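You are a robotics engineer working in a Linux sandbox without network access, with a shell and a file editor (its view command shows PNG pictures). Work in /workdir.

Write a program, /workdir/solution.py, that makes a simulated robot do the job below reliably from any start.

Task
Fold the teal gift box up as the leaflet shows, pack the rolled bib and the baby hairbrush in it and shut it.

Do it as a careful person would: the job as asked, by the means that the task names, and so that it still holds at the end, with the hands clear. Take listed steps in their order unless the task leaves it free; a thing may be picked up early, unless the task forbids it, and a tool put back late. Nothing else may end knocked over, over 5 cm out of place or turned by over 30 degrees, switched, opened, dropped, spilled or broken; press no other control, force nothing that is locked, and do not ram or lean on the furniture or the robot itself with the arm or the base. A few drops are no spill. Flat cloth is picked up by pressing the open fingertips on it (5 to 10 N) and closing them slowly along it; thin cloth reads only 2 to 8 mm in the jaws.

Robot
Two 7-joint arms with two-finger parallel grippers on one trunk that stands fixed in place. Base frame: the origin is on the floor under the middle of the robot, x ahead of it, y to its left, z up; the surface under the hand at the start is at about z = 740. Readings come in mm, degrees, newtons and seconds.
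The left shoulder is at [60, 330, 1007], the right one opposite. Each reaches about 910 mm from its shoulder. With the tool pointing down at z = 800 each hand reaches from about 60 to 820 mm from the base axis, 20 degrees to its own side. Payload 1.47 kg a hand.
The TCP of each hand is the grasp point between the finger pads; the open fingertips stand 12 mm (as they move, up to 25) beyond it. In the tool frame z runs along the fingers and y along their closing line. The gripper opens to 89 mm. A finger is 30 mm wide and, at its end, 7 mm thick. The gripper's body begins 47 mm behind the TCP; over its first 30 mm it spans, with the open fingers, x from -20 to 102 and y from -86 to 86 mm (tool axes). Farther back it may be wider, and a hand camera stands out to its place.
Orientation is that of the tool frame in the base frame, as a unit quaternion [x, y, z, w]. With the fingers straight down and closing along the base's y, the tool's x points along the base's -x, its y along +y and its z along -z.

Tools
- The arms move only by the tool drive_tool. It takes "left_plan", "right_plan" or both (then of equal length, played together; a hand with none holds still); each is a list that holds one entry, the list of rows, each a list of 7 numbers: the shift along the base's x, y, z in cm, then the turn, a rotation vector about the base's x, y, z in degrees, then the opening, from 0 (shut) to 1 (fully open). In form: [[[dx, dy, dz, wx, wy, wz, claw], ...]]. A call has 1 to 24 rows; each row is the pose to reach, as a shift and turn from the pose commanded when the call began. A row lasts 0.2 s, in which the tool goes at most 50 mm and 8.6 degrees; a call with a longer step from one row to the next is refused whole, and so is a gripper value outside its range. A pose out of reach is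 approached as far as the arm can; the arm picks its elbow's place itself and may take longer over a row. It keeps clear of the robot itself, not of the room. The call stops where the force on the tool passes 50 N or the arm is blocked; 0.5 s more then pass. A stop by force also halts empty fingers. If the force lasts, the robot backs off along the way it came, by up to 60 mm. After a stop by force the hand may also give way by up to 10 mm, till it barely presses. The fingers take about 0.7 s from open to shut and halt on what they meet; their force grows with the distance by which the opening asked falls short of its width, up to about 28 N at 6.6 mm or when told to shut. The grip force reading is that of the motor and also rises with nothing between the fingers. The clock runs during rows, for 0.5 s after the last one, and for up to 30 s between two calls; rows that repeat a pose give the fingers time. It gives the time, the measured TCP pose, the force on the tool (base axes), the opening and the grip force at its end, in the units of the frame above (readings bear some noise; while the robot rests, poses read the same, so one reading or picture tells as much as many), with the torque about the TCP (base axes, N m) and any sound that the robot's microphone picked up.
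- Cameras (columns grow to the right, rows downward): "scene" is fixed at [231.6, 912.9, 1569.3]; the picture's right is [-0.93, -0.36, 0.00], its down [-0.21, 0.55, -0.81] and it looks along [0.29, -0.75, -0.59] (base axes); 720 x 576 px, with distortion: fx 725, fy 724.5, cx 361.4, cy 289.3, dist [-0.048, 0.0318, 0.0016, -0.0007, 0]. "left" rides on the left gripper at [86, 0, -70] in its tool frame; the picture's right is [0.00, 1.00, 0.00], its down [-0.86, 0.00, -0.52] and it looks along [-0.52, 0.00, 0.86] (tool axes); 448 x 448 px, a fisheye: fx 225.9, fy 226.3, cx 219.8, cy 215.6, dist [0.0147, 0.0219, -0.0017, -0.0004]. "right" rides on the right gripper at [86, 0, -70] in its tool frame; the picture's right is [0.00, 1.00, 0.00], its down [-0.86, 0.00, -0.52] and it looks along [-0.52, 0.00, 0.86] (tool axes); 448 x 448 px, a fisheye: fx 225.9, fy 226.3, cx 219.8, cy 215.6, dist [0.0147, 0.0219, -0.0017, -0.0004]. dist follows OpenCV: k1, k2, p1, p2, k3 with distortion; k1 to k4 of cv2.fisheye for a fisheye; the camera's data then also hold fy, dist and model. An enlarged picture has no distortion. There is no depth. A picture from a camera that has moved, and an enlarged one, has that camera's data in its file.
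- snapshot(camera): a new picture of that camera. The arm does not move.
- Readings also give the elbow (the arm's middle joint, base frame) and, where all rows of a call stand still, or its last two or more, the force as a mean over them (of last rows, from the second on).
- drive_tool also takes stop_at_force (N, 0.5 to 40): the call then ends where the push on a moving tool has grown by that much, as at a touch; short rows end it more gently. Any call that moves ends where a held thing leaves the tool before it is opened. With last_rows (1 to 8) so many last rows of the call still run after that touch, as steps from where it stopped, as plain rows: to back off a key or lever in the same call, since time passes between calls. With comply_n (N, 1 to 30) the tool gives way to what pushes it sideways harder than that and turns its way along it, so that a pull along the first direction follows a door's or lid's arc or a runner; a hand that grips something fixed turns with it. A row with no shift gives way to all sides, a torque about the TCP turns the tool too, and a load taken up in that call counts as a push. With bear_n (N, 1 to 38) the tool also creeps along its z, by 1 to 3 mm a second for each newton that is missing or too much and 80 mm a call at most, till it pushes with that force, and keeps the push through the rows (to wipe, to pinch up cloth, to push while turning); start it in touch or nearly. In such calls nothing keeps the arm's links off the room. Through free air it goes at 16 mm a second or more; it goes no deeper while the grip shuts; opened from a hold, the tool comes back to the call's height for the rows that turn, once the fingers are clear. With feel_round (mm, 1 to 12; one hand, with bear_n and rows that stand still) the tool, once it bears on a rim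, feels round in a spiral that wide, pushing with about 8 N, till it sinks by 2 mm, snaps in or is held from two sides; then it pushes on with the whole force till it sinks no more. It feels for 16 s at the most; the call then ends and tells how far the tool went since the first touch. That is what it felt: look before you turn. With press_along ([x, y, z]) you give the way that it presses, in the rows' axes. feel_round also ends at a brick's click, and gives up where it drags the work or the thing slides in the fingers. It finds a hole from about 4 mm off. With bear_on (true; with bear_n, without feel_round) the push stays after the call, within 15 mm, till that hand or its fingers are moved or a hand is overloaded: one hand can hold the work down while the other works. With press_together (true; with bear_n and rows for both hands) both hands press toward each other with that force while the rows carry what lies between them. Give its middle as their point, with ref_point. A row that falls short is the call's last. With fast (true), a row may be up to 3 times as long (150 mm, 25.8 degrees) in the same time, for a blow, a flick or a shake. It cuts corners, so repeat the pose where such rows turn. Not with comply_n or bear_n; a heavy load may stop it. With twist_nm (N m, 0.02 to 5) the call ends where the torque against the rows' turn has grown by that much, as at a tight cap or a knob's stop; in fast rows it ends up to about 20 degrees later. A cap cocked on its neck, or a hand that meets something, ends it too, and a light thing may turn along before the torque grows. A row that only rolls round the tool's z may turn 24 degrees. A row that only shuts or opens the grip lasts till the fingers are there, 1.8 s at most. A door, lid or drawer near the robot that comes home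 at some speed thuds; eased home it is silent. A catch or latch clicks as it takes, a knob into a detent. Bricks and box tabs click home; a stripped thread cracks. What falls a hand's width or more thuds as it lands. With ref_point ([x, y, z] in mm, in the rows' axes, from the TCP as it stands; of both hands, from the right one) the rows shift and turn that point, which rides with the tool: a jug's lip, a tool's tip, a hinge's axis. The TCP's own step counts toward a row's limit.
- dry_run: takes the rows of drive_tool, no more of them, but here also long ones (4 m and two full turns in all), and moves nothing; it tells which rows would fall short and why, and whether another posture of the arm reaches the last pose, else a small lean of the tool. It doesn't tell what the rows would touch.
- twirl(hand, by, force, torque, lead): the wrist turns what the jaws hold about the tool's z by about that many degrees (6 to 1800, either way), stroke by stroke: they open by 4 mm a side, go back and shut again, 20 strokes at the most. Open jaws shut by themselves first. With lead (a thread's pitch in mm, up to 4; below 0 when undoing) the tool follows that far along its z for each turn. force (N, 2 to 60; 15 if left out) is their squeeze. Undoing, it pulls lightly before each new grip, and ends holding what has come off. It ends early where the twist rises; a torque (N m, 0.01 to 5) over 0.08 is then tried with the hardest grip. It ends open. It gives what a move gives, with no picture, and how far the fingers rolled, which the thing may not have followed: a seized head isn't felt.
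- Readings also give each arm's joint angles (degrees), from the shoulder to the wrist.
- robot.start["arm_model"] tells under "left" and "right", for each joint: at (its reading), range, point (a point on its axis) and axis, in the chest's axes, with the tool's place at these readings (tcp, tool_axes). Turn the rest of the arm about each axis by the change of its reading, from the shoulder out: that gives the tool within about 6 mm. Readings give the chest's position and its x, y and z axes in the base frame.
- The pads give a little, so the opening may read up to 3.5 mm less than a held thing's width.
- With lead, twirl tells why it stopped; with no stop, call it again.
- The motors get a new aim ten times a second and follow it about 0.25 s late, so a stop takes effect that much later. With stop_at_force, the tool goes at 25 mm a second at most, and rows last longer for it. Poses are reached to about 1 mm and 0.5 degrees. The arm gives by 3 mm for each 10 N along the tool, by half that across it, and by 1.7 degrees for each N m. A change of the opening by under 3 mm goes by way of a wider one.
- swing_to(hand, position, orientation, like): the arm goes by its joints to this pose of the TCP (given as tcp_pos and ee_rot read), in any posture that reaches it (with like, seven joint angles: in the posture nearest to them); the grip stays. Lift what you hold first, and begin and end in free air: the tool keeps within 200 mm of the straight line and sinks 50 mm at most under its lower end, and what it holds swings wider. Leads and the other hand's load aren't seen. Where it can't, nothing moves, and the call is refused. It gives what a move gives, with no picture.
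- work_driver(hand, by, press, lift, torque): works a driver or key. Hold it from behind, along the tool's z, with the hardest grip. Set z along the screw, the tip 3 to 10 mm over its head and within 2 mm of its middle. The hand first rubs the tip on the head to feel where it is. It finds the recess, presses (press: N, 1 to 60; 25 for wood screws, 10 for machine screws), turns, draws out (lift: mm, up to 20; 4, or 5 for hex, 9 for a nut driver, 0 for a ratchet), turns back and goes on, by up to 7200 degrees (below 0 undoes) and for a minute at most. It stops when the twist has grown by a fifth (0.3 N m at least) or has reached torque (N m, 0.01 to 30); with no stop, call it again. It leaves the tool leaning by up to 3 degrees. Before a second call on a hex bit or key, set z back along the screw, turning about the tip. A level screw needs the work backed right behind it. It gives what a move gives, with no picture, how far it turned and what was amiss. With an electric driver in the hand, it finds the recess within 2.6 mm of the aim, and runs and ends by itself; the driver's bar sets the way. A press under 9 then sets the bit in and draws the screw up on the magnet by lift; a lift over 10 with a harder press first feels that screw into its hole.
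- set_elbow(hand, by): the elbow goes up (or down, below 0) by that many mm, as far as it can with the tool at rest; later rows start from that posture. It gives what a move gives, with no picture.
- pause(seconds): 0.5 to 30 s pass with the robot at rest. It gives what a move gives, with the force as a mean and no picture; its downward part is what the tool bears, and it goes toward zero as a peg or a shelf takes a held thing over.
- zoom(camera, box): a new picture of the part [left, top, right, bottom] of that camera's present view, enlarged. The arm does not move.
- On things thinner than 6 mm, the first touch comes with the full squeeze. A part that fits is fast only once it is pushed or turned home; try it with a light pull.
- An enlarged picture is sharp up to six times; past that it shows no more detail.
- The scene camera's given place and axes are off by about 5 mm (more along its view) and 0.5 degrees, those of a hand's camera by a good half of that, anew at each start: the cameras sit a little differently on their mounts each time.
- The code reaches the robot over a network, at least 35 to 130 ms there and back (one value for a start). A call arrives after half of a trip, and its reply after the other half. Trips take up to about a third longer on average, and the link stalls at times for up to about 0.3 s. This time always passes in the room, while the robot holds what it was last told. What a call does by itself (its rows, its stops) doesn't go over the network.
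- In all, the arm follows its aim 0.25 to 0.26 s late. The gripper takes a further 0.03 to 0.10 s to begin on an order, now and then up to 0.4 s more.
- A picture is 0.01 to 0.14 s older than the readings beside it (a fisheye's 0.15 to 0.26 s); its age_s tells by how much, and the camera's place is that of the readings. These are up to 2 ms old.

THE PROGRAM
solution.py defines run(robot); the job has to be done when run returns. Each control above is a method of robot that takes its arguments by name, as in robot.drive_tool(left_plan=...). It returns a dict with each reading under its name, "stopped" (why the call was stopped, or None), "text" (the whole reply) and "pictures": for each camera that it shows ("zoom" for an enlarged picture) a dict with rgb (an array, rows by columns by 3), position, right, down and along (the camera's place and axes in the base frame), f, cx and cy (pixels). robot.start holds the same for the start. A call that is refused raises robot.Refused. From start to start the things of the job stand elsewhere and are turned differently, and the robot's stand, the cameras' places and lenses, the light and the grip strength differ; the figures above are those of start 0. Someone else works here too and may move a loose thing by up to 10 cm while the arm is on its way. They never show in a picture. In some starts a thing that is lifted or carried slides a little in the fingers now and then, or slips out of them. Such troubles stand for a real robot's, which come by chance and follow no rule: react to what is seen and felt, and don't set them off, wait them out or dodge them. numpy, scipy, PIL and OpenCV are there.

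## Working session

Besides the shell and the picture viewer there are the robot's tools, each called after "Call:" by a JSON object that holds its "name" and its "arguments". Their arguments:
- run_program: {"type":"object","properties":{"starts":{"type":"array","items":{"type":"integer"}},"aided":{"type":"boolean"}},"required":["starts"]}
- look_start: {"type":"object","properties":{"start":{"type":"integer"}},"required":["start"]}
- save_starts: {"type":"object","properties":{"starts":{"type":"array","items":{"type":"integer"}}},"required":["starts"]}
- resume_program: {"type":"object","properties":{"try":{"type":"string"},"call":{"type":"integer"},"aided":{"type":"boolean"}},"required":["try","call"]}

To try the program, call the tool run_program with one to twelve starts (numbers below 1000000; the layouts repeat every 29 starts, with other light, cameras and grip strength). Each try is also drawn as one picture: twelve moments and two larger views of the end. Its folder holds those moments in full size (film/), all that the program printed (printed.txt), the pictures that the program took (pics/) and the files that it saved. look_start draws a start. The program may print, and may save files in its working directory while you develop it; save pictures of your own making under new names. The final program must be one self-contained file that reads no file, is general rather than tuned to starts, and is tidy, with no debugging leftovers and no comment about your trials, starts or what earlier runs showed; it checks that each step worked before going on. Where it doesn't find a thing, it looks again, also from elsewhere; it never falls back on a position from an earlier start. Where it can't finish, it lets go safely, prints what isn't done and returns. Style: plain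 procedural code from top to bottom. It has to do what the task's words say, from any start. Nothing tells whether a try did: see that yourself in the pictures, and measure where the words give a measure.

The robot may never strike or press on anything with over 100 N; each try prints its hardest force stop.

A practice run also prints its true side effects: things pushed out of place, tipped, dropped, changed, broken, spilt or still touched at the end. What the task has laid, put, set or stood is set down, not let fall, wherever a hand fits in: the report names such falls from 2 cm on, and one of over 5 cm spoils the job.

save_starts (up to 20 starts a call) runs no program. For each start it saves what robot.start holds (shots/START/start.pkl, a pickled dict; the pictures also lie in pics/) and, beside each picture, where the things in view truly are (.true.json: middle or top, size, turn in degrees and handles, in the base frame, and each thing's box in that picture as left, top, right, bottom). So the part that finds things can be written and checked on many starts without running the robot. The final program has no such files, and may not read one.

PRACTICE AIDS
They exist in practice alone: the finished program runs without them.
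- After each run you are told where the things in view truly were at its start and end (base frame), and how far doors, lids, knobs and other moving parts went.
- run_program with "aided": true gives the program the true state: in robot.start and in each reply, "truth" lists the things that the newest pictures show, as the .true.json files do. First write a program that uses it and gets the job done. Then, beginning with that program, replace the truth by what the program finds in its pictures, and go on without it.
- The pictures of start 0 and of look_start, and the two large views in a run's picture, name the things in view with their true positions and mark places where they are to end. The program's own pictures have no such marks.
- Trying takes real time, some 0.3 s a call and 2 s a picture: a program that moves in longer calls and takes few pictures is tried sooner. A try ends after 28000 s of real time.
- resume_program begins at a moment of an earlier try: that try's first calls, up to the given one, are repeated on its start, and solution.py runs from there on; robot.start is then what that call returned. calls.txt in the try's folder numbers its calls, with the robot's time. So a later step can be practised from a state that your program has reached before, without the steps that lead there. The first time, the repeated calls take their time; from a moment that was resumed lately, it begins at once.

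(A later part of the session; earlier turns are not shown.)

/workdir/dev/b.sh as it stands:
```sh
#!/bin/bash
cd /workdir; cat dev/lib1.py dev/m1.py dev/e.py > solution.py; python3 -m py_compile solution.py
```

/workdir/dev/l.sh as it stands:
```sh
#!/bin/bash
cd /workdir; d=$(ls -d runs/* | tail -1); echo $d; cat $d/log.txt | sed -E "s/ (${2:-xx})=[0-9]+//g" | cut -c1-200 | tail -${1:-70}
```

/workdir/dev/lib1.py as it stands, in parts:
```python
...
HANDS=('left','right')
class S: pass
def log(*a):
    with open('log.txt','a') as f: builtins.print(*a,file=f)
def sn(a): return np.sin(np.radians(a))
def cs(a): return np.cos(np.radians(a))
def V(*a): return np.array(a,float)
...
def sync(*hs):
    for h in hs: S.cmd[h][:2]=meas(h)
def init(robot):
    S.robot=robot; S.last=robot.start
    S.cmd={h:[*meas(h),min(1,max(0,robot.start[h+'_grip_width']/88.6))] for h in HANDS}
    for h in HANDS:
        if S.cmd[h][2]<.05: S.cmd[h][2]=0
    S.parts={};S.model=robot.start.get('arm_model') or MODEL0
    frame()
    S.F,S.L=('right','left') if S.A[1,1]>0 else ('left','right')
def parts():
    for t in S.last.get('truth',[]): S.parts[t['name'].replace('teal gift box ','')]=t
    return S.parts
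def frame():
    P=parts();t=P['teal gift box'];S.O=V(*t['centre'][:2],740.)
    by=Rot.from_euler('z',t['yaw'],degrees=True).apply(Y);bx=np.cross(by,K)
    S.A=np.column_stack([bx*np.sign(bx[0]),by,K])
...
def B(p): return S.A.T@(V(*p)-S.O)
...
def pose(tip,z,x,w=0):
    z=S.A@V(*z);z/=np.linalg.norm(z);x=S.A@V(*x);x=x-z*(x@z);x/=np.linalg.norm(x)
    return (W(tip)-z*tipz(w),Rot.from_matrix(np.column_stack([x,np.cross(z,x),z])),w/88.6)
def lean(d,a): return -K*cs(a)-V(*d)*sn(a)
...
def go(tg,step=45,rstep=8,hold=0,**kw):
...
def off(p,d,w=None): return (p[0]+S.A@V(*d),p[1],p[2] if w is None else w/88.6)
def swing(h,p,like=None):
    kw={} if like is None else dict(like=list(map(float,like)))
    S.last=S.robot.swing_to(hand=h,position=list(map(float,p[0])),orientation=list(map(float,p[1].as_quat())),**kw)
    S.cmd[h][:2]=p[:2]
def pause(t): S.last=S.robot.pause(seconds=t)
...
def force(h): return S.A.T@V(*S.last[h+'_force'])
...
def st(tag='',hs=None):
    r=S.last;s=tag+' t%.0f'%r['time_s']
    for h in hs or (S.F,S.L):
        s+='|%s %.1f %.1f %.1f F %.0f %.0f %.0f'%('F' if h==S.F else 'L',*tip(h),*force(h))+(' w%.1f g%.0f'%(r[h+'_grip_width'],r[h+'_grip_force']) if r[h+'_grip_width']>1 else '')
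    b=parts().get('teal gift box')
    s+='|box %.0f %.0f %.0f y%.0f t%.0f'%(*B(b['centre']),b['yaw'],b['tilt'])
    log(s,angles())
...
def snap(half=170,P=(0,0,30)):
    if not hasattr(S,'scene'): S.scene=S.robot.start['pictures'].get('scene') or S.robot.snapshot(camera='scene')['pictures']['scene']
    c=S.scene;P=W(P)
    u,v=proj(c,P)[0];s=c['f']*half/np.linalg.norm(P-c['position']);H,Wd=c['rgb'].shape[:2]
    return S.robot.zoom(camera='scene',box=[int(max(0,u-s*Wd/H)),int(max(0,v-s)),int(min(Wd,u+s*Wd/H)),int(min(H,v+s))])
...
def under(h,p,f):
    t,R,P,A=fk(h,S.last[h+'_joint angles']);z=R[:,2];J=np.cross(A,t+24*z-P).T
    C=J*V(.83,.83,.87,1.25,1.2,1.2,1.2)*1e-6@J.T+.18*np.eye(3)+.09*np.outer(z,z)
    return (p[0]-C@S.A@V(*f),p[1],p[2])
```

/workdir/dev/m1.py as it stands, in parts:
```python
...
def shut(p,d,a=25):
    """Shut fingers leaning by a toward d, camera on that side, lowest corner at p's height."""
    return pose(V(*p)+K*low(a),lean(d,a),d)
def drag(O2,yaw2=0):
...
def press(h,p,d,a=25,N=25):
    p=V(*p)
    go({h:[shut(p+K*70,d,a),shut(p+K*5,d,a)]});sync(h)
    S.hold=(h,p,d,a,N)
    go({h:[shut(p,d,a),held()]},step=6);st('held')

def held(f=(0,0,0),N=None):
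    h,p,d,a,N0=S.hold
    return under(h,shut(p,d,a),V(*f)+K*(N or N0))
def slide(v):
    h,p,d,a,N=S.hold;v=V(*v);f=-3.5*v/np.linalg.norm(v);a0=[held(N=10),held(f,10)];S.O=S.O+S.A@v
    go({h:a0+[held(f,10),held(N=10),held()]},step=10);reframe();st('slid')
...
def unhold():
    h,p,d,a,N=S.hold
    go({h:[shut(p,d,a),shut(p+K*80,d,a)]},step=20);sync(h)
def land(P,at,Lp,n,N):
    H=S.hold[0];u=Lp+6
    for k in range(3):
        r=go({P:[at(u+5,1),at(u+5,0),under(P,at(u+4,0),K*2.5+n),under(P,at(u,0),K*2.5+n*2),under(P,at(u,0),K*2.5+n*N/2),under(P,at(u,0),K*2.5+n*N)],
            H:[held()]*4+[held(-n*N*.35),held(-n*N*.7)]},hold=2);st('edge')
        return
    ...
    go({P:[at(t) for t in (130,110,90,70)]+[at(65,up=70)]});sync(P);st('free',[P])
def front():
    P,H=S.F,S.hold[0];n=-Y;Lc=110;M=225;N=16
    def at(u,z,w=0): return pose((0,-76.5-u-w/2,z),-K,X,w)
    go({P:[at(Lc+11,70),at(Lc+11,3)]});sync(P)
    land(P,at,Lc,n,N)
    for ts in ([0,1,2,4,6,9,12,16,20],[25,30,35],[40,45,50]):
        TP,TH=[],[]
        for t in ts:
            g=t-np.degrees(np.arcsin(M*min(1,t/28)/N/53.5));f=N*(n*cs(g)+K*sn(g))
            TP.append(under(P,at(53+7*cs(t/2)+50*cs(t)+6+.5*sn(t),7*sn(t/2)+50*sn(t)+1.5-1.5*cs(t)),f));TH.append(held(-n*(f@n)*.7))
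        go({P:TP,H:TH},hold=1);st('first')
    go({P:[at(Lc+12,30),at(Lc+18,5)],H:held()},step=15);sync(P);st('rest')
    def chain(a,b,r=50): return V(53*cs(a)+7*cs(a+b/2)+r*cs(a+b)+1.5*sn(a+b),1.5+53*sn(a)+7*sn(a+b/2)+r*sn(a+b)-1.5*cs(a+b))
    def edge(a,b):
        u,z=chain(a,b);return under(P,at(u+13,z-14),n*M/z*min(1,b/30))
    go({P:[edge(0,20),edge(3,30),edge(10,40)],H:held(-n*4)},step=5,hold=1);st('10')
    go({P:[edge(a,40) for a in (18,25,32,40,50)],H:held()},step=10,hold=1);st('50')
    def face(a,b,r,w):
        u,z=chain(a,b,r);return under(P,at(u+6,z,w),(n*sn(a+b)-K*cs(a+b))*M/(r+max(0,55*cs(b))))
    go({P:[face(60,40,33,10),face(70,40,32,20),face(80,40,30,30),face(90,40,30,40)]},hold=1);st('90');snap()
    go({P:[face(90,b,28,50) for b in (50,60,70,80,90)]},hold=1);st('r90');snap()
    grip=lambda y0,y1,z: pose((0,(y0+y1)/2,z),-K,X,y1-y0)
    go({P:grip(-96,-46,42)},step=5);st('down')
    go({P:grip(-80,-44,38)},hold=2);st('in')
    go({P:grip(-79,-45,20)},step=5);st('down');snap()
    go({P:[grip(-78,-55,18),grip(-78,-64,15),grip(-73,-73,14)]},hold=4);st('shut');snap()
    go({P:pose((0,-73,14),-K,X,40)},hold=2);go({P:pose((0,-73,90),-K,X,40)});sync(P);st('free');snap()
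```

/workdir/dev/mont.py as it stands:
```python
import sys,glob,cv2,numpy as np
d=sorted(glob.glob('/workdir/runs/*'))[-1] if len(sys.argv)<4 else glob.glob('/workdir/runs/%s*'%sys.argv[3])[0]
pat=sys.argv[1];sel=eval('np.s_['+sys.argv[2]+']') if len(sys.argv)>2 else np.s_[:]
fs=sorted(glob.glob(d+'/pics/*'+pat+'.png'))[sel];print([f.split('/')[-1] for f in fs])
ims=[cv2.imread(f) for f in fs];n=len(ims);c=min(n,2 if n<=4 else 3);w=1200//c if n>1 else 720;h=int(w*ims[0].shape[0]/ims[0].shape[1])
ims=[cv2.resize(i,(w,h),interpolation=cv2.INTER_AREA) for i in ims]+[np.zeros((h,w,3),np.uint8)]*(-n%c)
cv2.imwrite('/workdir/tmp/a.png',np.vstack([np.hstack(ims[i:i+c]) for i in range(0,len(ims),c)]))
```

View /workdir/tmp/a.png

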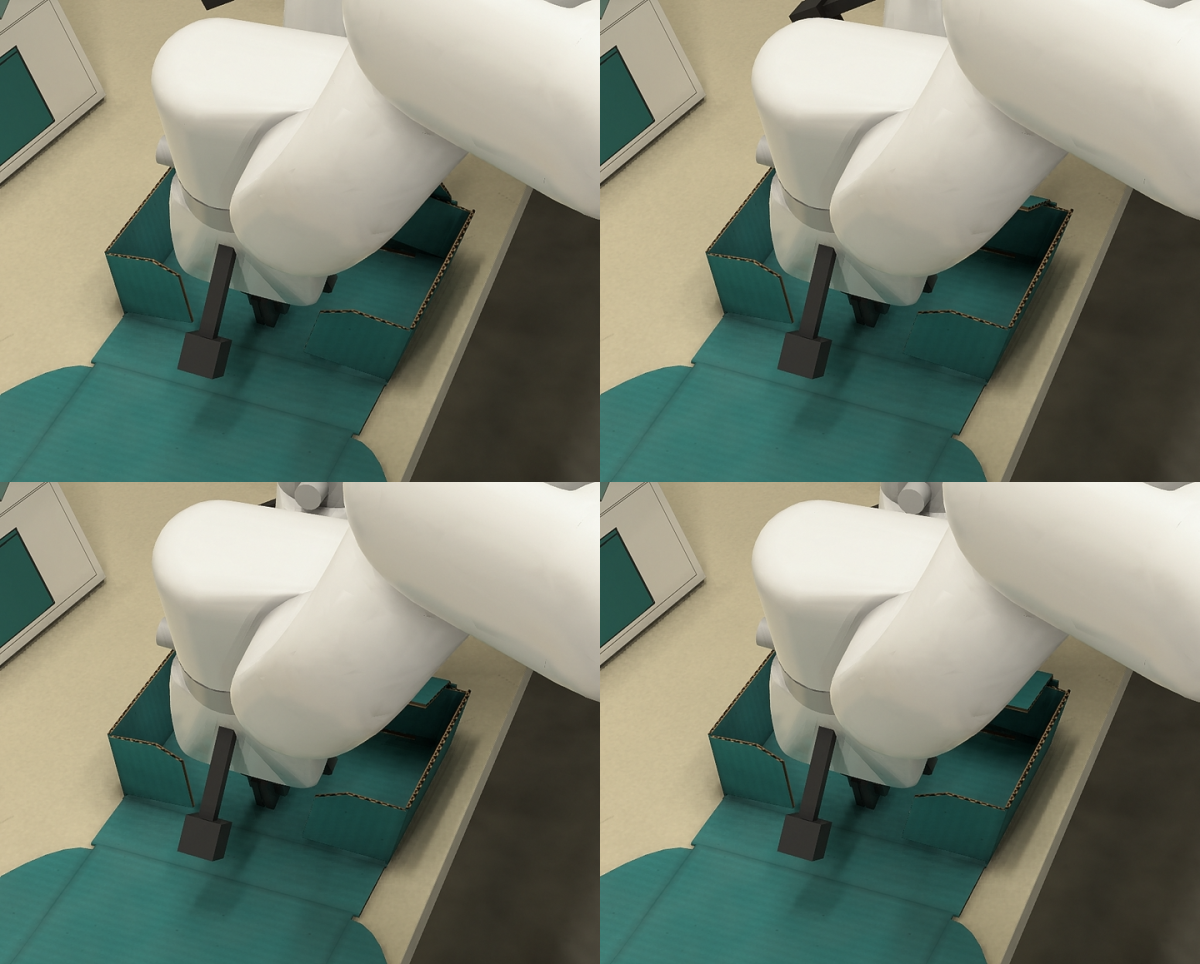

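```bash
cd /workdir && for r in 021 022 023 024 025; do echo $r; grep -hE "[lr]s=1[0-9][0-9]" runs/${r}*/log.txt | cut -c1-170 | head -8; grep -h -A1 "free" runs/${r}*/log.txt | cut -c1-150 | head -3; done
```

```text
021
022
arc t32|F -96.5 -4.8 47.4 F -3 -0 1|L -0.2 6.2 8.8 F 0 1 22|box -1 -0 1 y-4 t0 ls=101
arc t33|F -76.6 -4.4 37.9 F -1 1 2|L -0.2 6.2 8.8 F -1 -0 21|box -1 -0 1 y-4 t0 ls=131
arc t34|F -66.7 -4.1 26.8 F -14 -3 25|L -0.1 6.2 8.8 F 2 -1 22|box -1 -0 1 y-4 t0 lbe=-31 lfe=-31 ls=149
free t36|F -97.5 -5.0 88.1 F 0 1 0|L -0.0 6.2 8.8 F 1 -0 22|box -1 -0 1 y-4 t0 lbe=-19 lfe=-19 ls=76
edge t42|F 153.9 -5.9 5.6 F 12 1 -0|L -0.3 6.0 8.7 F -10 4 26|box -1 -0 1 y-4 t0 lbe=-19 lfe=-19 ls=76
--
023
024
end t35|F -72.7 -5.5 37.5 F -1 0 4|L 1.1 6.9 8.8 F 0 0 21|box 0 1 1 y-2 t0 ls=134
end t39|F -72.6 -6.0 36.9 F -1 0 2|L 1.1 6.9 8.8 F 0 1 22|box 0 1 1 y-2 t0 ls=134
end t53|F -73.1 -5.7 35.7 F -2 1 3|L 1.1 6.9 8.8 F 1 1 22|box 0 1 1 y-2 t0 ls=135
end t78|F -73.1 -5.5 36.0 F -1 -0 3|L 1.1 6.8 8.8 F 0 1 23|box 0 1 1 y-2 t0 ls=134
end t127|F 72.7 -6.4 34.9 F 3 -0 2|L -0.4 5.8 8.9 F -2 1 24|box -2 -1 1 y-3 t0 ls=80 rs=134
025
end t62|F 73.7 -6.7 36.9 F 4 -0 3|L 0.4 6.2 8.8 F -2 1 25|box 1 -1 1 y-1 t0 ls=5 rs=135
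ear45 t74|F 87.7 -118.1 16.8 F 10 -5 0|box -3 -1 2 y-4 t1 fw=-2 ls=5 rfe=19 rs=101 wt=2
ear90 t75|F 70.9 -111.5 22.4 F 16 -19 4|box -6 2 4 y-6 t2 bw=2 fw=-7 lbe=2 ls=5 rfe=36 rs=102 wt=5
free t46|F -135.6 -5.9 90.1 F -1 -0 -1|L -0.4 6.2 8.9 F 2 -0 25|box 0 0 1 y-1 t0 ls=5
   ! stopped in row 4 (left hand): the force on the tool passed its limit at 50 N (the readings are from after the stop); the commanded pose is now th
--
```

```bash
cd /workdir && python3 - <<'E'
s=open('dev/m1.py').read()
a=s.index("def land(");b=s.index("def front(")
s=s[:a]+'''def crack(P,at,n,corner,M,end,elastic,N=16):
    """Friction lift of a flat panel's edge: corner(t) is the edge's place at angle t."""
    H=S.hold[0];u0=corner(0)[0]+6;Lp=np.linalg.norm(corner(60)-corner(0));trim=0
    go({P:[at(u0+9,60),at(u0+9,3)]});sync(P)
    for k in range(4):
        def lean_on(N): return {P:under(P,at(u0-trim,0),K*2+n*N),H:held(-n*N*.7)}
        go({P:[at(u0+7,1),at(u0+6,0),under(P,at(u0+5,0),K*2),under(P,at(u0+2,0),K*2+n),lean_on(2)[P]],H:held()})
        go(lean_on(N*.6),step=2,hold=2);st('touch')
        trim+=np.clip((N*.6-force(P)@n)/1.4,-4,4)
        go(lean_on(N),step=2,hold=2);st('edge %.1f'%trim)
        ok=True
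        for ts in ([0,1,2,4,6,9,12,16,20,25,30],np.linspace(30,end,5)[1:]):
            TP,TH=[],[]
            for t in ts:
                g=t-np.degrees(np.arcsin(M*min(1,t/elastic)/N/Lp));f=N*(n*cs(g)+K*sn(g));u,z=corner(t)
                TP.append(under(P,at(u+6-trim-sn(t),z),f));TH.append(held(-n*(f@n)*.7))
            go({P:TP,H:TH},hold=2);st('first')
            if force(P)@f/N<4: ok=ts[0]>0;break
        go({P:[at(u0-trim+8,z-5),at(u0-trim+16,4)],H:held()},step=15);sync(P);st('rest')
        if ok: return
def overfold(P,hp,n,Lp,M,d,end,a=20,wait=0):
    hp=V(*hp);n=V(*n);H=S.hold[0]
    at=lambda u,z:shut(hp+n*u+K*z,d,a)
    corner=lambda t,r=Lp:V(r*cs(t)+1.5*sn(t),1.5+r*sn(t)-1.5*cs(t))
    crack(P,at,n,corner,M,48,16)
    def arc(t):
        u,z=corner(t,np.interp(t,[80,110],[Lp,Lp-11]))
        f=n*M/max(z,35) if t<60 else (n*sn(t)-K*cs(t))*M/np.hypot(u,z)
        return under(P,at(u+np.interp(t,[60,85],[12,6]),max(3,z-np.interp(t,[60,85,110],[14,11,0]))),f)
    go({P:[arc(t) for t in (15,22,30,37,44,52,60)]},hold=2);st('60')
    go({P:[arc(t) for t in [70,80]+list(range(90,end-5,10))+[end-4,end]]},hold=2);st('end')
    if wait: pause(wait);st('end')
    go({P:[arc(t) for t in (125,110,95)]+[at(24,47),at(24,85)]});sync(P);st('free')
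def ear(P,sx,sy,end=148,wait=2,a=20):
    hp=V(sx*98,sy*73.4,0)
    def at(t,gap=0,up=0):
        e=Y*sy*cs(t)-X*sx*sn(t);m=Y*sy*sn(t)+X*sx*cs(t);r=np.interp(t,[20,45,90,145],[49,44,41,36])
        s=max(15*abs(m[1])+6*abs(m[0]),7*abs(m[1])+13*abs(m[0]))
        return shut(hp+e*r+m*(1.5+s+gap)+K*(up+np.interp(t,[-20,45,90],[4,10,12])),Y*sy,a)
    go({P:[at(-20,gap=14,up=70),at(-20,gap=14)]});sync(P)
    for ts in ([-20,-10,0,10,20,30],[45,60,75,90],[105,120,135,end]):
        go({P:[at(t) for t in ts]});st('ear%d'%ts[-1],[P])
    pause(wait)
    go({P:[at(t) for t in (130,110,90,70)]+[at(65,up=70)]});sync(P);st('free',[P])
'''+s[b:]
a=s.index("    go({P:[at(Lc+11,70),at(Lc+11,3)]})");b=s.index("    def chain(")
s=s[:a]+s[b:].replace("    def edge(a,b):","    crack(P,at,n,lambda t:chain(0,t),M,50,28)\n    def edge(a,b):")
open('dev/m1.py','w').write(s)
E
cat > dev/e.py <<'E'
def run(robot):
    init(robot);F,L=S.F,S.L
    go({L:off(S.cmd[L],(0,100,0),0),F:off(S.cmd[F],(0,-50,0),0)})
    swing(L,shut((0,285,120),Y,20),[30,45,8,90,25,35,105])
    swing(F,shut((0,-165,120),-Y,20),[10,35,8,110,30,35,75])
    sync(F,L)
    drag(V(592,-130,740))
    go({F:shut((-100,-60,90),-Y,20)})
    press(L,(0,6,3),Y)
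    overfold(F,(-96.5,-6,0),-X,53,170,-Y,148,wait=7)
    go({F:[shut((-96,-80,90),-Y,20),shut((96,-80,90),-Y,20)]})
    slide((-47,0,0))
    overfold(F,(96.5,-6,0),X,53,170,-Y,148,wait=7)
    snap()
    ear(F,1,-1);ear(F,-1,-1)
    go({F:shut((0,-100,90),-Y)})
    unhold();go({L:shut((0,100,90),Y)});frame()
    press(F,(0,-6,3),-Y)
    ear(L,1,1);ear(L,-1,1)
    go({L:shut((0,100,90),Y)})
    unhold();go({F:shut((0,-170,90),-Y)});frame();snap()
    press(L,(0,35,3),Y)
    front()
E
dev/b.sh
```

```text
(no output)
```

Call:
{"name": "run_program", "arguments": {"starts": [0], "aided": true}}

```text
start 0: the program ran to its end; ended at 187 s after 93 calls; force stops 0; side effects: gift box is still touched; gift box inner is still touched; picture: runs/032_start0/film.png
truly, at the start (base frame, mm): teal gift box middle [609.0, -131.0, 741.0], turned -7.0 degrees; rolled bib middle [717.0, 280.0, 753.0], turned 29.0 degrees; teal gift box inside top [609.0, -130.0, 743.0], turned -7.0 degrees; baby hairbrush middle [629.0, -412.0, 752.0], turned 24.0 degrees; teal gift box left front ear middle [475.0, -218.0, 741.0], turned to -0.0 degrees (shut 90.0, open 0.0); teal gift box inner wall middle [590.0, -293.0, 741.0], turned to -0.0 degrees (shut 90.0, open 0.0); teal gift box wall top middle [593.0, -264.0, 741.0], turned to -0.0 degrees (shut 90.0, open 0.0); teal gift box front wall middle [597.0, -234.0, 741.0], turned to -0.0 degrees (shut 90.0, open 0.0); teal gift box left lid wing middle [522.0, 85.0, 741.0], turned to 0.0 degrees (shut 90.0, open 0.0); teal gift box left back ear middle [499.0, -15.0, 741.0], turned to 0.0 degrees (shut 90.0, open 0.0); teal gift box left side middle [487.0, -117.0, 741.0], turned to 0.0 degrees (shut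 90.0, open 0.0); teal gift box lid middle [633.0, 68.0, 741.0], turned to 0.0 degrees (shut 90.0, open 0.0); thumb nut middle [525.0, -560.0, 748.0], turned 90.0 degrees; teal gift box back wall middle [622.0, -29.0, 741.0], turned to -0.0 degrees (shut 90.0, open 0.0); teal gift box right front ear middle [719.0, -248.0, 741.0], turned to -0.0 degrees (shut 90.0, open 0.0); teal gift box lid flap middle [644.0, 161.0, 741.0], turned to 0.0 degrees (shut 90.0, open 0.0)
truly, at the end (base frame, mm): teal gift box middle [554.0, -128.0, 741.0], turned -3.0 degrees; rolled bib middle [717.0, 280.0, 753.0], turned 29.0 degrees; teal gift box inside top [554.0, -126.0, 743.0], turned -3.0 degrees; baby hairbrush middle [629.0, -412.0, 752.0], turned 24.0 degrees; teal gift box inner wall middle [549.0, -227.0, 815.0], turned to 45.0 degrees (shut 90.0, open 0.0); teal gift box back wall middle [559.0, -25.0, 742.0], turned to 0.2 degrees (shut 90.0, open 0.0); teal gift box wall top middle [549.0, -236.0, 788.0], turned to 13.4 degrees (shut 90.0, open 0.0); teal gift box right back ear middle [630.0, -53.0, 773.0], turned to 79.7 degrees (shut 90.0, open 0.0); teal gift box left back ear middle [485.0, -46.0, 773.0], turned to 79.7 degrees (shut 90.0, open 0.0); teal gift box front wall middle [549.0, -220.0, 763.0], turned to 54.9 degrees (shut 90.0, open 0.0); teal gift box right front ear middle [623.0, -209.0, 773.0], turned to 81.3 degrees (shut 90.0, open 0.0); teal gift box left front ear middle [477.0, -203.0, 773.0], turned to 80.3 degrees (shut 90.0, open 0.0); teal gift box right side middle [655.0, -133.0, 768.0], turned to 80.0 degrees (shut 90.0, open 0.0); teal gift box left side middle [453.0, -123.0, 768.0], turned to 79.5 degrees (shut 90.0, open 0.0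); teal gift box lid middle [564.0, 73.0, 742.0], turned to -0.2 degrees (shut 90.0, open 0.0); teal gift box right lid wing middle [676.0, 71.0, 742.0], turned to 0.0 degrees (shut 90.0, open 0.0)
truly, parts that move: teal gift box left front ear turns from 90 (shut) to 0 (open) degrees: -0 at the start, -18.8 to 139.9 on the way, 80.3 at the end; teal gift box inner wall turns from 90 (shut) to 0 (open) degrees: -0 at the start, -0 to 75.2 on the way, 45 at the end; teal gift box wall top turns from 90 (shut) to 0 (open) degrees: -0 at the start, -0.1 to 27.9 on the way, 13.4 at the end; teal gift box front wall turns from 90 (shut) to 0 (open) degrees: -0 at the start, -0.1 to 92.6 on the way, 54.9 at the end; teal gift box left lid wing turns from 90 (shut) to 0 (open) degrees: 0 at the start, 0 to 0.1 on the way, 0 at the end; teal gift box left back ear turns from 90 (shut) to 0 (open) degrees: 0 at the start, -18.8 to 143.4 on the way, 79.7 at the end; teal gift box left side turns from 90 (shut) to 0 (open) degrees: 0 at the start, 0 to 143 on the way, 79.5 at the end; teal gift box lid turns from 90 (shut) to 0 (open) degrees: 0 at the start, -0.2 to 0 on the way, -0.2 at the end
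```

```bash
/workdir/dev/l.sh 75 | sed -E 's/\|box[^t]*t0//'
```

```text
runs/032_start0
pressed t15|F 0.0 -165.0 7.6 F 1 0 10|L -0.2 285.5 7.5 F 0 0 12 
dragged t17|F -1.8 -166.0 7.6 F -2 -1 12|L 1.9 287.0 7.4 F 4 -0 12 
dragged t18|F 1.3 -165.6 7.7 F 3 0 12|L 1.6 286.7 7.5 F 3 1 12 
up t20|F 0.1 -165.1 77.0 F -0 -1 0|L -0.3 285.4 76.0 F 1 0 1 
held t27|F -100.5 -59.9 95.6 F 0 -0 1|L -0.3 7.0 8.8 F -1 0 25 
touch t31|F -154.7 -5.7 5.2 F -7 -1 3|L -0.3 7.0 8.8 F 6 0 26 
edge 1.7 t33|F -154.1 -6.0 5.2 F -15 -0 4|L -0.3 6.8 8.9 F 11 -0 24 
first t36|F -145.5 -6.3 30.7 F -12 1 4|L -0.3 6.8 8.9 F 11 -1 24 ls=30
first t38|F -136.1 -6.0 43.4 F -9 -0 4|L -0.3 6.8 8.9 F 9 -1 24 ls=48
rest t39|F -170.2 -6.0 9.0 F 0 -0 -0|L -0.3 6.8 8.9 F 1 0 24 ls=20
60 t42|F -137.1 -6.0 37.9 F -4 -0 -1|L -0.1 6.8 8.9 F 1 0 24 ls=60
end t45|F -68.1 -5.7 31.9 F -6 1 7|L -0.0 6.7 8.9 F 1 1 24 lbe=-15 lfe=-15 ls=142
end t52|F -67.6 -5.8 31.4 F -4 -0 8|L 0.1 6.7 8.9 F 1 1 25 lbe=-19 lfe=-19 ls=143
free t55|F -120.7 -6.8 89.9 F 0 0 0|L 0.1 6.7 8.9 F -1 1 25 lbe=-6 lfe=-6 ls=84
slid t60|F 133.9 -75.1 94.4 F -1 0 -0|L -8.4 7.9 8.8 F 2 1 26 lbe=-6 lfe=-6 ls=84
touch t65|F 154.7 -6.6 5.0 F 7 -2 4|L -8.4 7.9 8.8 F -2 -0 24 lbe=-6 lfe=-6 ls=84
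edge 2.0 t66|F 153.2 -6.9 5.4 F 15 -1 3|L -8.8 8.1 8.7 F -7 1 24 lbe=-6 lfe=-6 ls=84
first t70|F 144.5 -7.2 29.1 F 15 -1 4|L -9.5 8.2 8.9 F -8 1 24 lbe=-6 lfe=-6 ls=84 rs=28
first t71|F 134.9 -7.3 42.2 F 11 -0 7|L -9.6 8.2 9.0 F -6 -0 24 lbe=-6 lfe=-6 ls=84 rs=46
rest t74|F 169.3 -5.9 8.4 F -0 0 0|L -9.4 8.2 9.0 F 3 -0 24 lbe=-6 lfe=-6 ls=84 rs=20
60 t76|F 135.8 -5.0 36.3 F 3 -1 -2|L -9.6 8.2 9.0 F 2 -1 24 lbe=-6 lfe=-6 ls=84 rs=59
end t79|F 69.4 -5.8 32.5 F 4 1 5|L -9.6 8.2 9.0 F 3 -1 23 lbe=-6 lfe=-6 ls=84 rbe=-8 rfe=-8 rs=139
end t87|F 68.8 -5.9 31.9 F 4 0 6|L -9.9 8.2 9.0 F 3 -1 24 lbe=-6 lfe=-6 ls=84 rbe=-11 rfe=-11 rs=140
free t88|F 120.8 -6.1 90.7 F -1 -0 0|L -9.9 8.2 9.0 F 3 -0 25 lbe=-6 lfe=-6 ls=84 rs=82
ear30 t92|F 87.9 -122.1 13.5 F 1 -1 -0 lbe=-6 lfe=-6 ls=84 rfe=26 rs=86
ear90 t93|F 56.9 -89.1 17.4 F -0 -1 -0 lbe=-6 lfe=-6 ls=84 rfe=90 rs=85
ear148 t95|F 65.4 -51.3 17.0 F 0 0 0 lbe=-6 lfe=-6 ls=84 rfe=146 rs=80
free t99|F 67.1 -107.1 85.8 F 0 1 0 lbe=-6 lfe=-6 ls=84 rfe=81 rs=79
ear30 t103|F -89.0 -123.6 12.8 F -0 -1 1 lbe=-6 lfe=30 ls=87 rfe=81 rs=79
ear90 t104|F -57.6 -90.4 16.1 F 1 -1 0 lbe=-6 lfe=87 ls=86 rfe=81 rs=79
ear148 t106|F -65.1 -52.4 17.0 F 0 -0 1 lbe=-6 lfe=140 ls=83 rfe=81 rs=79
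free t110|F -67.7 -110.1 84.0 F -1 0 1 lbe=-6 lfe=78 ls=82 rfe=81 rs=79
held t118|F 0.2 -6.3 8.5 F -3 -1 27|L 0.8 101.1 96.3 F 0 1 -0 lbe=-6 lfe=78 ls=82 rfe=81 rs=79
ear30 t122|L 89.9 123.7 14.3 F 0 0 -1 lbe=-6 lfe=78 ls=82 rbe=26 rfe=81 rs=86
ear90 t124|L 57.8 91.1 17.1 F 1 1 0 lbe=-6 lfe=78 ls=82 rbe=88 rfe=81 rs=85
ear148 t125|L 66.3 52.8 16.2 F -0 0 -1 lbe=-6 lfe=78 ls=82 rbe=144 rfe=81 rs=82
free t129|L 68.3 108.9 86.6 F 1 -1 1 lbe=-6 lfe=78 ls=82 rbe=80 rfe=81 rs=79
ear30 t133|L -88.2 122.6 13.3 F 0 0 -0 lbe=28 lfe=78 ls=88 rbe=80 rfe=81 rs=79
ear90 t134|L -56.6 90.4 16.3 F 0 1 -0 lbe=88 lfe=78 ls=88 rbe=80 rfe=81 rs=79
ear148 t136|L -64.9 51.5 17.6 F -0 1 -0 lbe=143 lfe=78 ls=82 rbe=80 rfe=81 rs=79
free t140|L -66.4 107.9 86.4 F -0 0 -0 lbe=80 lfe=78 ls=81 rbe=80 rfe=81 rs=79
held t147|F 0.5 -169.5 97.0 F -1 0 0|L 0.5 35.4 8.9 F 1 -0 23 lbe=80 lfe=78 ls=81 rbe=80 rfe=81 rs=79
touch t154|F -0.4 -192.8 0.1 F -1 -8 4|L 0.5 35.4 8.8 F 2 4 22 lbe=80 lfe=78 ls=81 rbe=80 rfe=81 rs=79
edge 1.2 t155|F -0.0 -192.3 0.2 F -2 -13 5|L 0.6 35.3 8.7 F 2 8 23 lbe=80 lfe=78 ls=81 rbe=80 rfe=81 rs=79
first t158|F 0.1 -185.4 25.7 F 0 -13 3|L 0.6 35.4 8.7 F 1 7 23 iw=13 lbe=80 lfe=78 ls=81 rbe=80 rfe=81 rs=79 wt=14
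first t160|F -0.1 -173.7 40.0 F -1 -12 8|L 0.5 35.5 8.7 F 0 6 22 iw=32 lbe=80 lfe=78 ls=81 rbe=80 rfe=81 rs=79 wt=17
rest t162|F 0.2 -208.7 3.0 F 0 -0 -1|L 0.4 35.5 8.9 F 1 -1 24 iw=11 lbe=80 lfe=78 ls=81 rbe=80 rfe=81 rs=79 wt=3
10 t165|F 0.4 -181.2 38.1 F -1 -6 2|L 0.5 35.7 8.9 F 1 2 21 fw=5 iw=30 lbe=80 lfe=78 ls=81 rbe=80 rfe=81 rs=79 wt=16
50 t168|F 0.9 -126.4 85.9 F -1 -3 2|L 0.4 35.8 8.9 F 1 -1 23 fw=45 iw=31 lbe=80 lfe=78 ls=81 rbe=80 rfe=81 rs=79 wt=18
90 t169|F 0.0 -80.2 85.7 F -0 -1 2 w40.4 g0|L 0.4 35.8 8.9 F 1 -0 23 fw=91 iw=26 lbe=80 lfe=93 ls=78 rbe=80 rfe=93 rs=78 wt=15
r90 t171|F -0.7 -72.7 60.3 F 2 1 7 w52.5 g2|L 0.4 35.8 8.9 F 2 -2 23 fw=92 iw=37 lbe=80 lfe=97 ls=78 rbe=80 rfe=96 rs=78 wt=28
down t173|F 0.6 -69.7 45.6 F -1 0 4 w53.8 g1|L 0.3 35.8 8.9 F 1 1 22 fw=91 iw=34 lbe=80 lfe=94 ls=78 rbe=80 rfe=94 rs=78 wt=25
in t174|F 0.8 -62.4 42.8 F -2 -2 8 w39.6 g8|L 0.4 35.8 8.9 F 1 -1 23 fw=92 iw=38 lbe=80 lfe=96 ls=78 rbe=80 rfe=96 rs=78 wt=25
down t176|F 3.0 -63.4 29.7 F -3 -5 16 w39.6 g7|L 0.4 35.9 8.9 F 1 -1 22 fw=93 iw=55 lbe=80 lfe=102 ls=78 rbe=80 rfe=102 rs=78 wt=26
shut t178|F 3.5 -68.8 25.3 F -2 0 17 w34.8 g11|L 0.4 35.9 8.9 F 1 -0 23 fw=88 iw=75 lbe=80 lfe=93 ls=78 rbe=80 rfe=94 rs=78 wt=18
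free t187|F 0.4 -72.5 90.9 F 0 -1 0 w40.6 g0|L 0.4 35.8 8.8 F 1 0 24 fw=55 iw=45 lbe=80 lfe=80 ls=80 rbe=80 rfe=81 rs=80 wt=13
```

```bash
cd /workdir && grep -nE " 1(4[0-9]|6[0-9]|7[0-9])\.[0-9] s" runs/032_start0/calls.txt | cut -d: -f2 | tr '\n' ';'; cat > dev/e.py <<'E'
def run(robot):
    init(robot)
    for c in HANDS: robot.snapshot(camera=c)
    st('now')
    for k,t in parts().items(): log(k,t.get('now'),B(t['centre']) if 'centre' in t else '',t.get('size'))
E
dev/b.sh
```

```text
65 140.2 s drive_tool;66 141.2 s drive_tool;67 142.7 s drive_tool;68 144.1 s drive_tool;69 144.1 s zoom;70 145.6 s drive_tool;71 147.2 s drive_tool;77 160.1 s drive_tool;78 161.9 s drive_tool;79 165.0 s drive_tool;80 167.8 s drive_tool;81 169.3 s drive_tool;82 169.4 s zoom;83 171.1 s drive_tool;84 171.2 s zoom;85 172.9 s drive_tool;86 174.0 s drive_tool;87 175.9 s drive_tool;88 175.9 s zoom;89 177.9 s drive_tool;90 177.9 s zoom;
```

Call:
{"name": "resume_program", "arguments": {"try": "032_start0", "call": 87, "aided": true}}

```text
start 0: the program ran to its end; ended at 176 s after 2 calls; force stops 0; side effects: gift box is still touched; gift box front is still touched; gift box inner is still touched; picture: runs/033_start0/film.png
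truly, at the start (base frame, mm): teal gift box middle [609.0, -131.0, 741.0], turned -7.0 degrees; rolled bib middle [717.0, 280.0, 753.0], turned 29.0 degrees; teal gift box inside top [609.0, -130.0, 743.0], turned -7.0 degrees; baby hairbrush middle [629.0, -412.0, 752.0], turned 24.0 degrees; teal gift box left front ear middle [475.0, -218.0, 741.0], turned to -0.0 degrees (shut 90.0, open 0.0); teal gift box inner wall middle [590.0, -293.0, 741.0], turned to -0.0 degrees (shut 90.0, open 0.0); teal gift box wall top middle [593.0, -264.0, 741.0], turned to -0.0 degrees (shut 90.0, open 0.0); teal gift box front wall middle [597.0, -234.0, 741.0], turned to -0.0 degrees (shut 90.0, open 0.0); teal gift box left lid wing middle [522.0, 85.0, 741.0], turned to 0.0 degrees (shut 90.0, open 0.0); teal gift box left back ear middle [499.0, -15.0, 741.0], turned to 0.0 degrees (shut 90.0, open 0.0); teal gift box left side middle [487.0, -117.0, 741.0], turned to 0.0 degrees (shut 90.0, open 0.0); teal gift box lid middle [633.0, 68.0, 741.0], turned to 0.0 degrees (shut 90.0, open 0.0); thumb nut middle [525.0, -560.0, 748.0], turned 90.0 degrees; teal gift box back wall middle [622.0, -29.0, 741.0], turned to -0.0 degrees (shut 90.0, open 0.0); teal gift box right front ear middle [719.0, -248.0, 741.0], turned to -0.0 degrees (shut 90.0, open 0.0); teal gift box lid flap middle [644.0, 161.0, 741.0], turned to 0.0 degrees (shut 90.0, open 0.0)
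truly, at the end (base frame, mm): teal gift box middle [554.0, -128.0, 741.0], turned -3.0 degrees; rolled bib middle [717.0, 280.0, 753.0], turned 29.0 degrees; baby hairbrush middle [629.0, -412.0, 752.0], turned 24.0 degrees; teal gift box wall top middle [551.0, -200.0, 798.0], turned to 25.9 degrees (shut 90.0, open 0.0); teal gift box inner wall middle [552.0, -173.0, 803.0], turned to 55.3 degrees (shut 90.0, open 0.0); teal gift box front wall middle [550.0, -203.0, 768.0], turned to 92.6 degrees (shut 90.0, open 0.0); teal gift box back wall middle [559.0, -25.0, 741.0], turned to 0.1 degrees (shut 90.0, open 0.0); teal gift box right front ear middle [625.0, -199.0, 773.0], turned to 102.3 degrees (shut 90.0, open 0.0); teal gift box left front ear middle [477.0, -192.0, 773.0], turned to 102.1 degrees (shut 90.0, open 0.0); teal gift box left back ear middle [484.0, -46.0, 773.0], turned to 79.7 degrees (shut 90.0, open 0.0); teal gift box right back ear middle [631.0, -53.0, 773.0], turned to 79.8 degrees (shut 90.0, open 0.0); teal gift box left side middle [452.0, -123.0, 768.0], turned to 78.1 degrees (shut 90.0, open 0.0); teal gift box right side middle [656.0, -133.0, 768.0], turned to 78.1 degrees (shut 90.0, open 0.0); teal gift box lid middle [564.0, 73.0, 742.0], turned to -0.1 degrees (shut 90.0, open 0.0); teal gift box left lid wing middle [452.0, 82.0, 742.0], turned to 0.0 degrees (shut 90.0, open 0.0); teal gift box right lid wing middle [676.0, 71.0, 742.0], turned to 0.1 degrees (shut 90.0, open 0.0)
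truly, parts that move: teal gift box left front ear turns from 90 (shut) to 0 (open) degrees: -0 at the start, -18.8 to 139.9 on the way, 102.1 at the end; teal gift box inner wall turns from 90 (shut) to 0 (open) degrees: -0 at the start, -0 to 55.3 on the way, 55.3 at the end; teal gift box wall top turns from 90 (shut) to 0 (open) degrees: -0 at the start, -0.1 to 27.9 on the way, 25.9 at the end; teal gift box front wall turns from 90 (shut) to 0 (open) degrees: -0 at the start, -0.1 to 92.6 on the way, 92.6 at the end; teal gift box left lid wing turns from 90 (shut) to 0 (open) degrees: 0 at the start, 0 to 0.1 on the way, 0 at the end; teal gift box left back ear turns from 90 (shut) to 0 (open) degrees: 0 at the start, -18.8 to 143.4 on the way, 79.7 at the end; teal gift box left side turns from 90 (shut) to 0 (open) degrees: 0 at the start, 0 to 143 on the way, 78.1 at the end; teal gift box lid turns from 90 (shut) to 0 (open) degrees: 0 at the start, -0.1 to 0 on the way, -0.1 at the end
```

```bash
cd /workdir; dev/l.sh; python3 dev/mont.py '_[lr]*t' -2:
```

```text
runs/033_start0
now t176|F 2.7 -64.5 29.8 F -3 -5 16 w39.6 g7|L 0.5 34.7 8.9 F 2 -1 23|box 0 0 1 y-3 t0 fw=93 iw=55 lbe=80 lfe=102 ls=78 rbe=80 rfe=102 rs=78 wt=26
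teal gift box None [0. 0. 1.] [193.0, 153.0, 3.0]
rolled bib None [141.4 416.   13. ] [131.0, 47.0, 25.0]
inside None  [166.0, 116.0]
baby hairbrush None [  89.8 -279.7   12. ] [136.0, 42.0, 25.0]
wall top 25.9 [  0.8 -72.1  58. ] None
inner wall 55.1 [  0.4 -45.   63. ] None
front wall 92.6 [ -0.1 -75.1  28. ] None
back wall 0.1 [ -0.4 103.1   1. ] None
right front ear 102.3 [ 74.6 -67.2  33. ] None
left front ear 102.0 [-73.5 -67.9  33. ] None
left back ear 79.7 [-74.2  78.2  33. ] None
right back ear 79.8 [73.  78.9 33. ] None
left side 78.1 [-102.1   -0.3   28. ] None
right side 78.1 [102.1   0.3  28. ] None
lid -0.1 [ -0.5 201.2   2. ] None
left lid wing 0.0 [-112.9  204.4    2. ] None
['114_left.png', '115_right.png']
```

View /workdir/tmp/a.png

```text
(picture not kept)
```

```bash
cd /workdir && python3 - <<'E'
s=open('dev/m1.py').read()
a=s.index("    def face(a,b,r,w):")
s=s[:a]+'''    roll()
def chain(a,b,r=50): return V(53*cs(a)+7*cs(a+b/2)+r*cs(a+b)+1.5*sn(a+b),1.5+53*sn(a)+7*sn(a+b/2)+r*sn(a+b)-1.5*cs(a+b))
def look():
    S.robot.snapshot(camera=S.F)
def roll():
    P=S.F;n=-Y;M=225
    def face(a,b,r):
        u,z=chain(a,b,r);f=(n*sn(a+b)-K*cs(a+b))*M/(r+max(0,55*cs(b)))
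        return under(P,pose((0,-76.5-u-np.interp(a+b,[170,190],[6,-6]),z),-K,X),f)
    go({P:[face(60,45,34),face(68,52,34),face(76,60,34),face(82,70,34)]},hold=1);st('150');look()
    go({P:[face(85,b,34) for b in (80,90,100)]},step=5,hold=1);st('185');look()
    go({P:[face(85,b,34) for b in (110,120,130)]},step=5,hold=1);st('215');look()
    pause(4);st('215')
    go({P:[face(85,b,34) for b in (110,90,70)]+[pose((0,-62,120),-K,X)]});sync(P);st('free');look()
    def grip(y,z,w,a):
        """outer fingertip's inner edge at (y,z), tool leaning a outward"""
        return pose(V(0,y,z)+w/2*V(0,cs(a),sn(a)),lean(-Y,a),X,w)
    go({P:grip(-130,90,55,25)},hold=2);st('open')
    go({P:[grip(-125,50,55,25),grip(-100,40,55,25)]},step=10);st('wall');look()
    go({P:[grip(-79,40,48,25)]},step=5,hold=1);st('wall');look()
    go({P:[grip(-78,30,42,18),grip(-78,22,34,8)]},step=4,rstep=3,hold=1);st('down');look()
    go({P:[grip(-78,16,26,0)]},step=4,rstep=3,hold=2);st('down');look()
    go({P:[grip(-78,14,18,0),grip(-78,13,12,0),grip(-73,12,0,0)]},hold=4);st('shut');look()
    go({P:pose((0,-73,14),-K,X,40)},hold=2);st('open');go({P:pose((0,-73,90),-K,X,40)});sync(P);st('free');look()
'''
a=s.index("    def chain(");b=s.index("    crack(P,at,n,lambda")
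s=s[:a]+s[b:]
open('dev/m1.py','w').write(s)
E
cat > dev/e.py <<'E'
def run(robot):
    init(robot);F,L=S.F,S.L
    press(L,(0,35,3),Y)
    front()
E
dev/b.sh; grep -n "def front" -A12 dev/m1.py
```

```text
82:def front():
83-    P,H=S.F,S.hold[0];n=-Y;Lc=110;M=225;N=16
84-    def at(u,z,w=0): return pose((0,-76.5-u-w/2,z),-K,X,w)
85-    crack(P,at,n,lambda t:chain(0,t),M,50,28)
86-    def edge(a,b):
87-        u,z=chain(a,b);return under(P,at(u+13,z-14),n*M/z*min(1,b/30))
88-    go({P:[edge(0,20),edge(3,30),edge(10,40)],H:held(-n*4)},step=5,hold=1);st('10')
89-    go({P:[edge(a,40) for a in (18,25,32,40,50)],H:held()},step=10,hold=1);st('50')
90-    roll()
91-def chain(a,b,r=50): return V(53*cs(a)+7*cs(a+b/2)+r*cs(a+b)+1.5*sn(a+b),1.5+53*sn(a)+7*sn(a+b/2)+r*sn(a+b)-1.5*cs(a+b))
92-def look():
93-    S.robot.snapshot(camera=S.F)
94-def roll():
```

Call:
{"name": "resume_program", "arguments": {"try": "032_start0", "call": 68, "aided": true}}

```text
start 0: the program ran to its end; ended at 193 s after 34 calls; force stops 1, the hardest at 52 N; side effects: gift box is still touched; gift box inner is still touched; picture: runs/034_start0/film.png
truly, at the start (base frame, mm): teal gift box middle [609.0, -131.0, 741.0], turned -7.0 degrees; rolled bib middle [717.0, 280.0, 753.0], turned 29.0 degrees; teal gift box inside top [609.0, -130.0, 743.0], turned -7.0 degrees; baby hairbrush middle [629.0, -412.0, 752.0], turned 24.0 degrees; teal gift box left front ear middle [475.0, -218.0, 741.0], turned to -0.0 degrees (shut 90.0, open 0.0); teal gift box inner wall middle [590.0, -293.0, 741.0], turned to -0.0 degrees (shut 90.0, open 0.0); teal gift box wall top middle [593.0, -264.0, 741.0], turned to -0.0 degrees (shut 90.0, open 0.0); teal gift box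 front wall middle [597.0, -234.0, 741.0], turned to -0.0 degrees (shut 90.0, open 0.0); teal gift box left lid wing middle [522.0, 85.0, 741.0], turned to 0.0 degrees (shut 90.0, open 0.0); teal gift box left back ear middle [499.0, -15.0, 741.0], turned to 0.0 degrees (shut 90.0, open 0.0); teal gift box left side middle [487.0, -117.0, 741.0], turned to 0.0 degrees (shut 90.0, open 0.0); teal gift box lid middle [633.0, 68.0, 741.0], turned to 0.0 degrees (shut 90.0, open 0.0); thumb nut middle [525.0, -560.0, 748.0], turned 90.0 degrees; teal gift box back wall middle [622.0, -29.0, 741.0], turned to -0.0 degrees (shut 90.0, open 0.0); teal gift box right front ear middle [719.0, -248.0, 741.0], turned to -0.0 degrees (shut 90.0, open 0.0); teal gift box lid flap middle [644.0, 161.0, 741.0], turned to 0.0 degrees (shut 90.0, open 0.0)
truly, at the end (base frame, mm): teal gift box middle [558.0, -115.0, 741.0], turned -3.0 degrees; rolled bib middle [717.0, 280.0, 753.0], turned 29.0 degrees; teal gift box inside top [558.0, -114.0, 743.0], turned -3.0 degrees; baby hairbrush middle [629.0, -412.0, 752.0], turned 24.0 degrees; teal gift box inner wall middle [551.0, -223.0, 817.0], turned to 21.7 degrees (shut 90.0, open 0.0); teal gift box wall top middle [551.0, -224.0, 788.0], turned to 18.5 degrees (shut 90.0, open 0.0); teal gift box back wall middle [564.0, -12.0, 741.0], turned to 0.0 degrees (shut 90.0, open 0.0); teal gift box left back ear middle [488.0, -33.0, 774.0], turned to 79.4 degrees (shut 90.0, open 0.0); teal gift box right back ear middle [636.0, -41.0, 773.0], turned to 79.5 degrees (shut 90.0, open 0.0); teal gift box front wall middle [552.0, -207.0, 763.0], turned to 54.3 degrees (shut 90.0, open 0.0); teal gift box left side middle [455.0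, -109.0, 768.0], turned to 77.2 degrees (shut 90.0, open 0.0); teal gift box left front ear middle [479.0, -190.0, 774.0], turned to 78.6 degrees (shut 90.0, open 0.0); teal gift box right side middle [659.0, -121.0, 768.0], turned to 78.2 degrees (shut 90.0, open 0.0); teal gift box right front ear middle [627.0, -197.0, 773.0], turned to 81.3 degrees (shut 90.0, open 0.0); teal gift box lid middle [569.0, 86.0, 741.0], turned to -0.0 degrees (shut 90.0, open 0.0); teal gift box left lid wing middle [457.0, 95.0, 742.0], turned to 0.0 degrees (shut 90.0, open 0.0)
truly, parts that move: teal gift box left front ear turns from 90 (shut) to 0 (open) degrees: -0 at the start, -18.8 to 139.9 on the way, 78.6 at the end; teal gift box inner wall turns from 90 (shut) to 0 (open) degrees: -0 at the start, -0 to 45.5 on the way, 21.7 at the end; teal gift box wall top turns from 90 (shut) to 0 (open) degrees: -0 at the start, -0.1 to 38.4 on the way, 18.5 at the end; teal gift box front wall turns from 90 (shut) to 0 (open) degrees: -0 at the start, -0.1 to 94 on the way, 54.3 at the end; teal gift box left lid wing turns from 90 (shut) to 0 (open) degrees: 0 at the start, 0 to 0.1 on the way, 0 at the end; teal gift box left back ear turns from 90 (shut) to 0 (open) degrees: 0 at the start, -18.8 to 143.4 on the way, 79.4 at the end; teal gift box left side turns from 90 (shut) to 0 (open) degrees: 0 at the start, 0 to 143 on the way, 77.2 at the end; teal gift box lid turns from 90 (shut) to 0 (open) degrees: 0 at the start, -0.1 to 0 on the way, -0 at the end
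```

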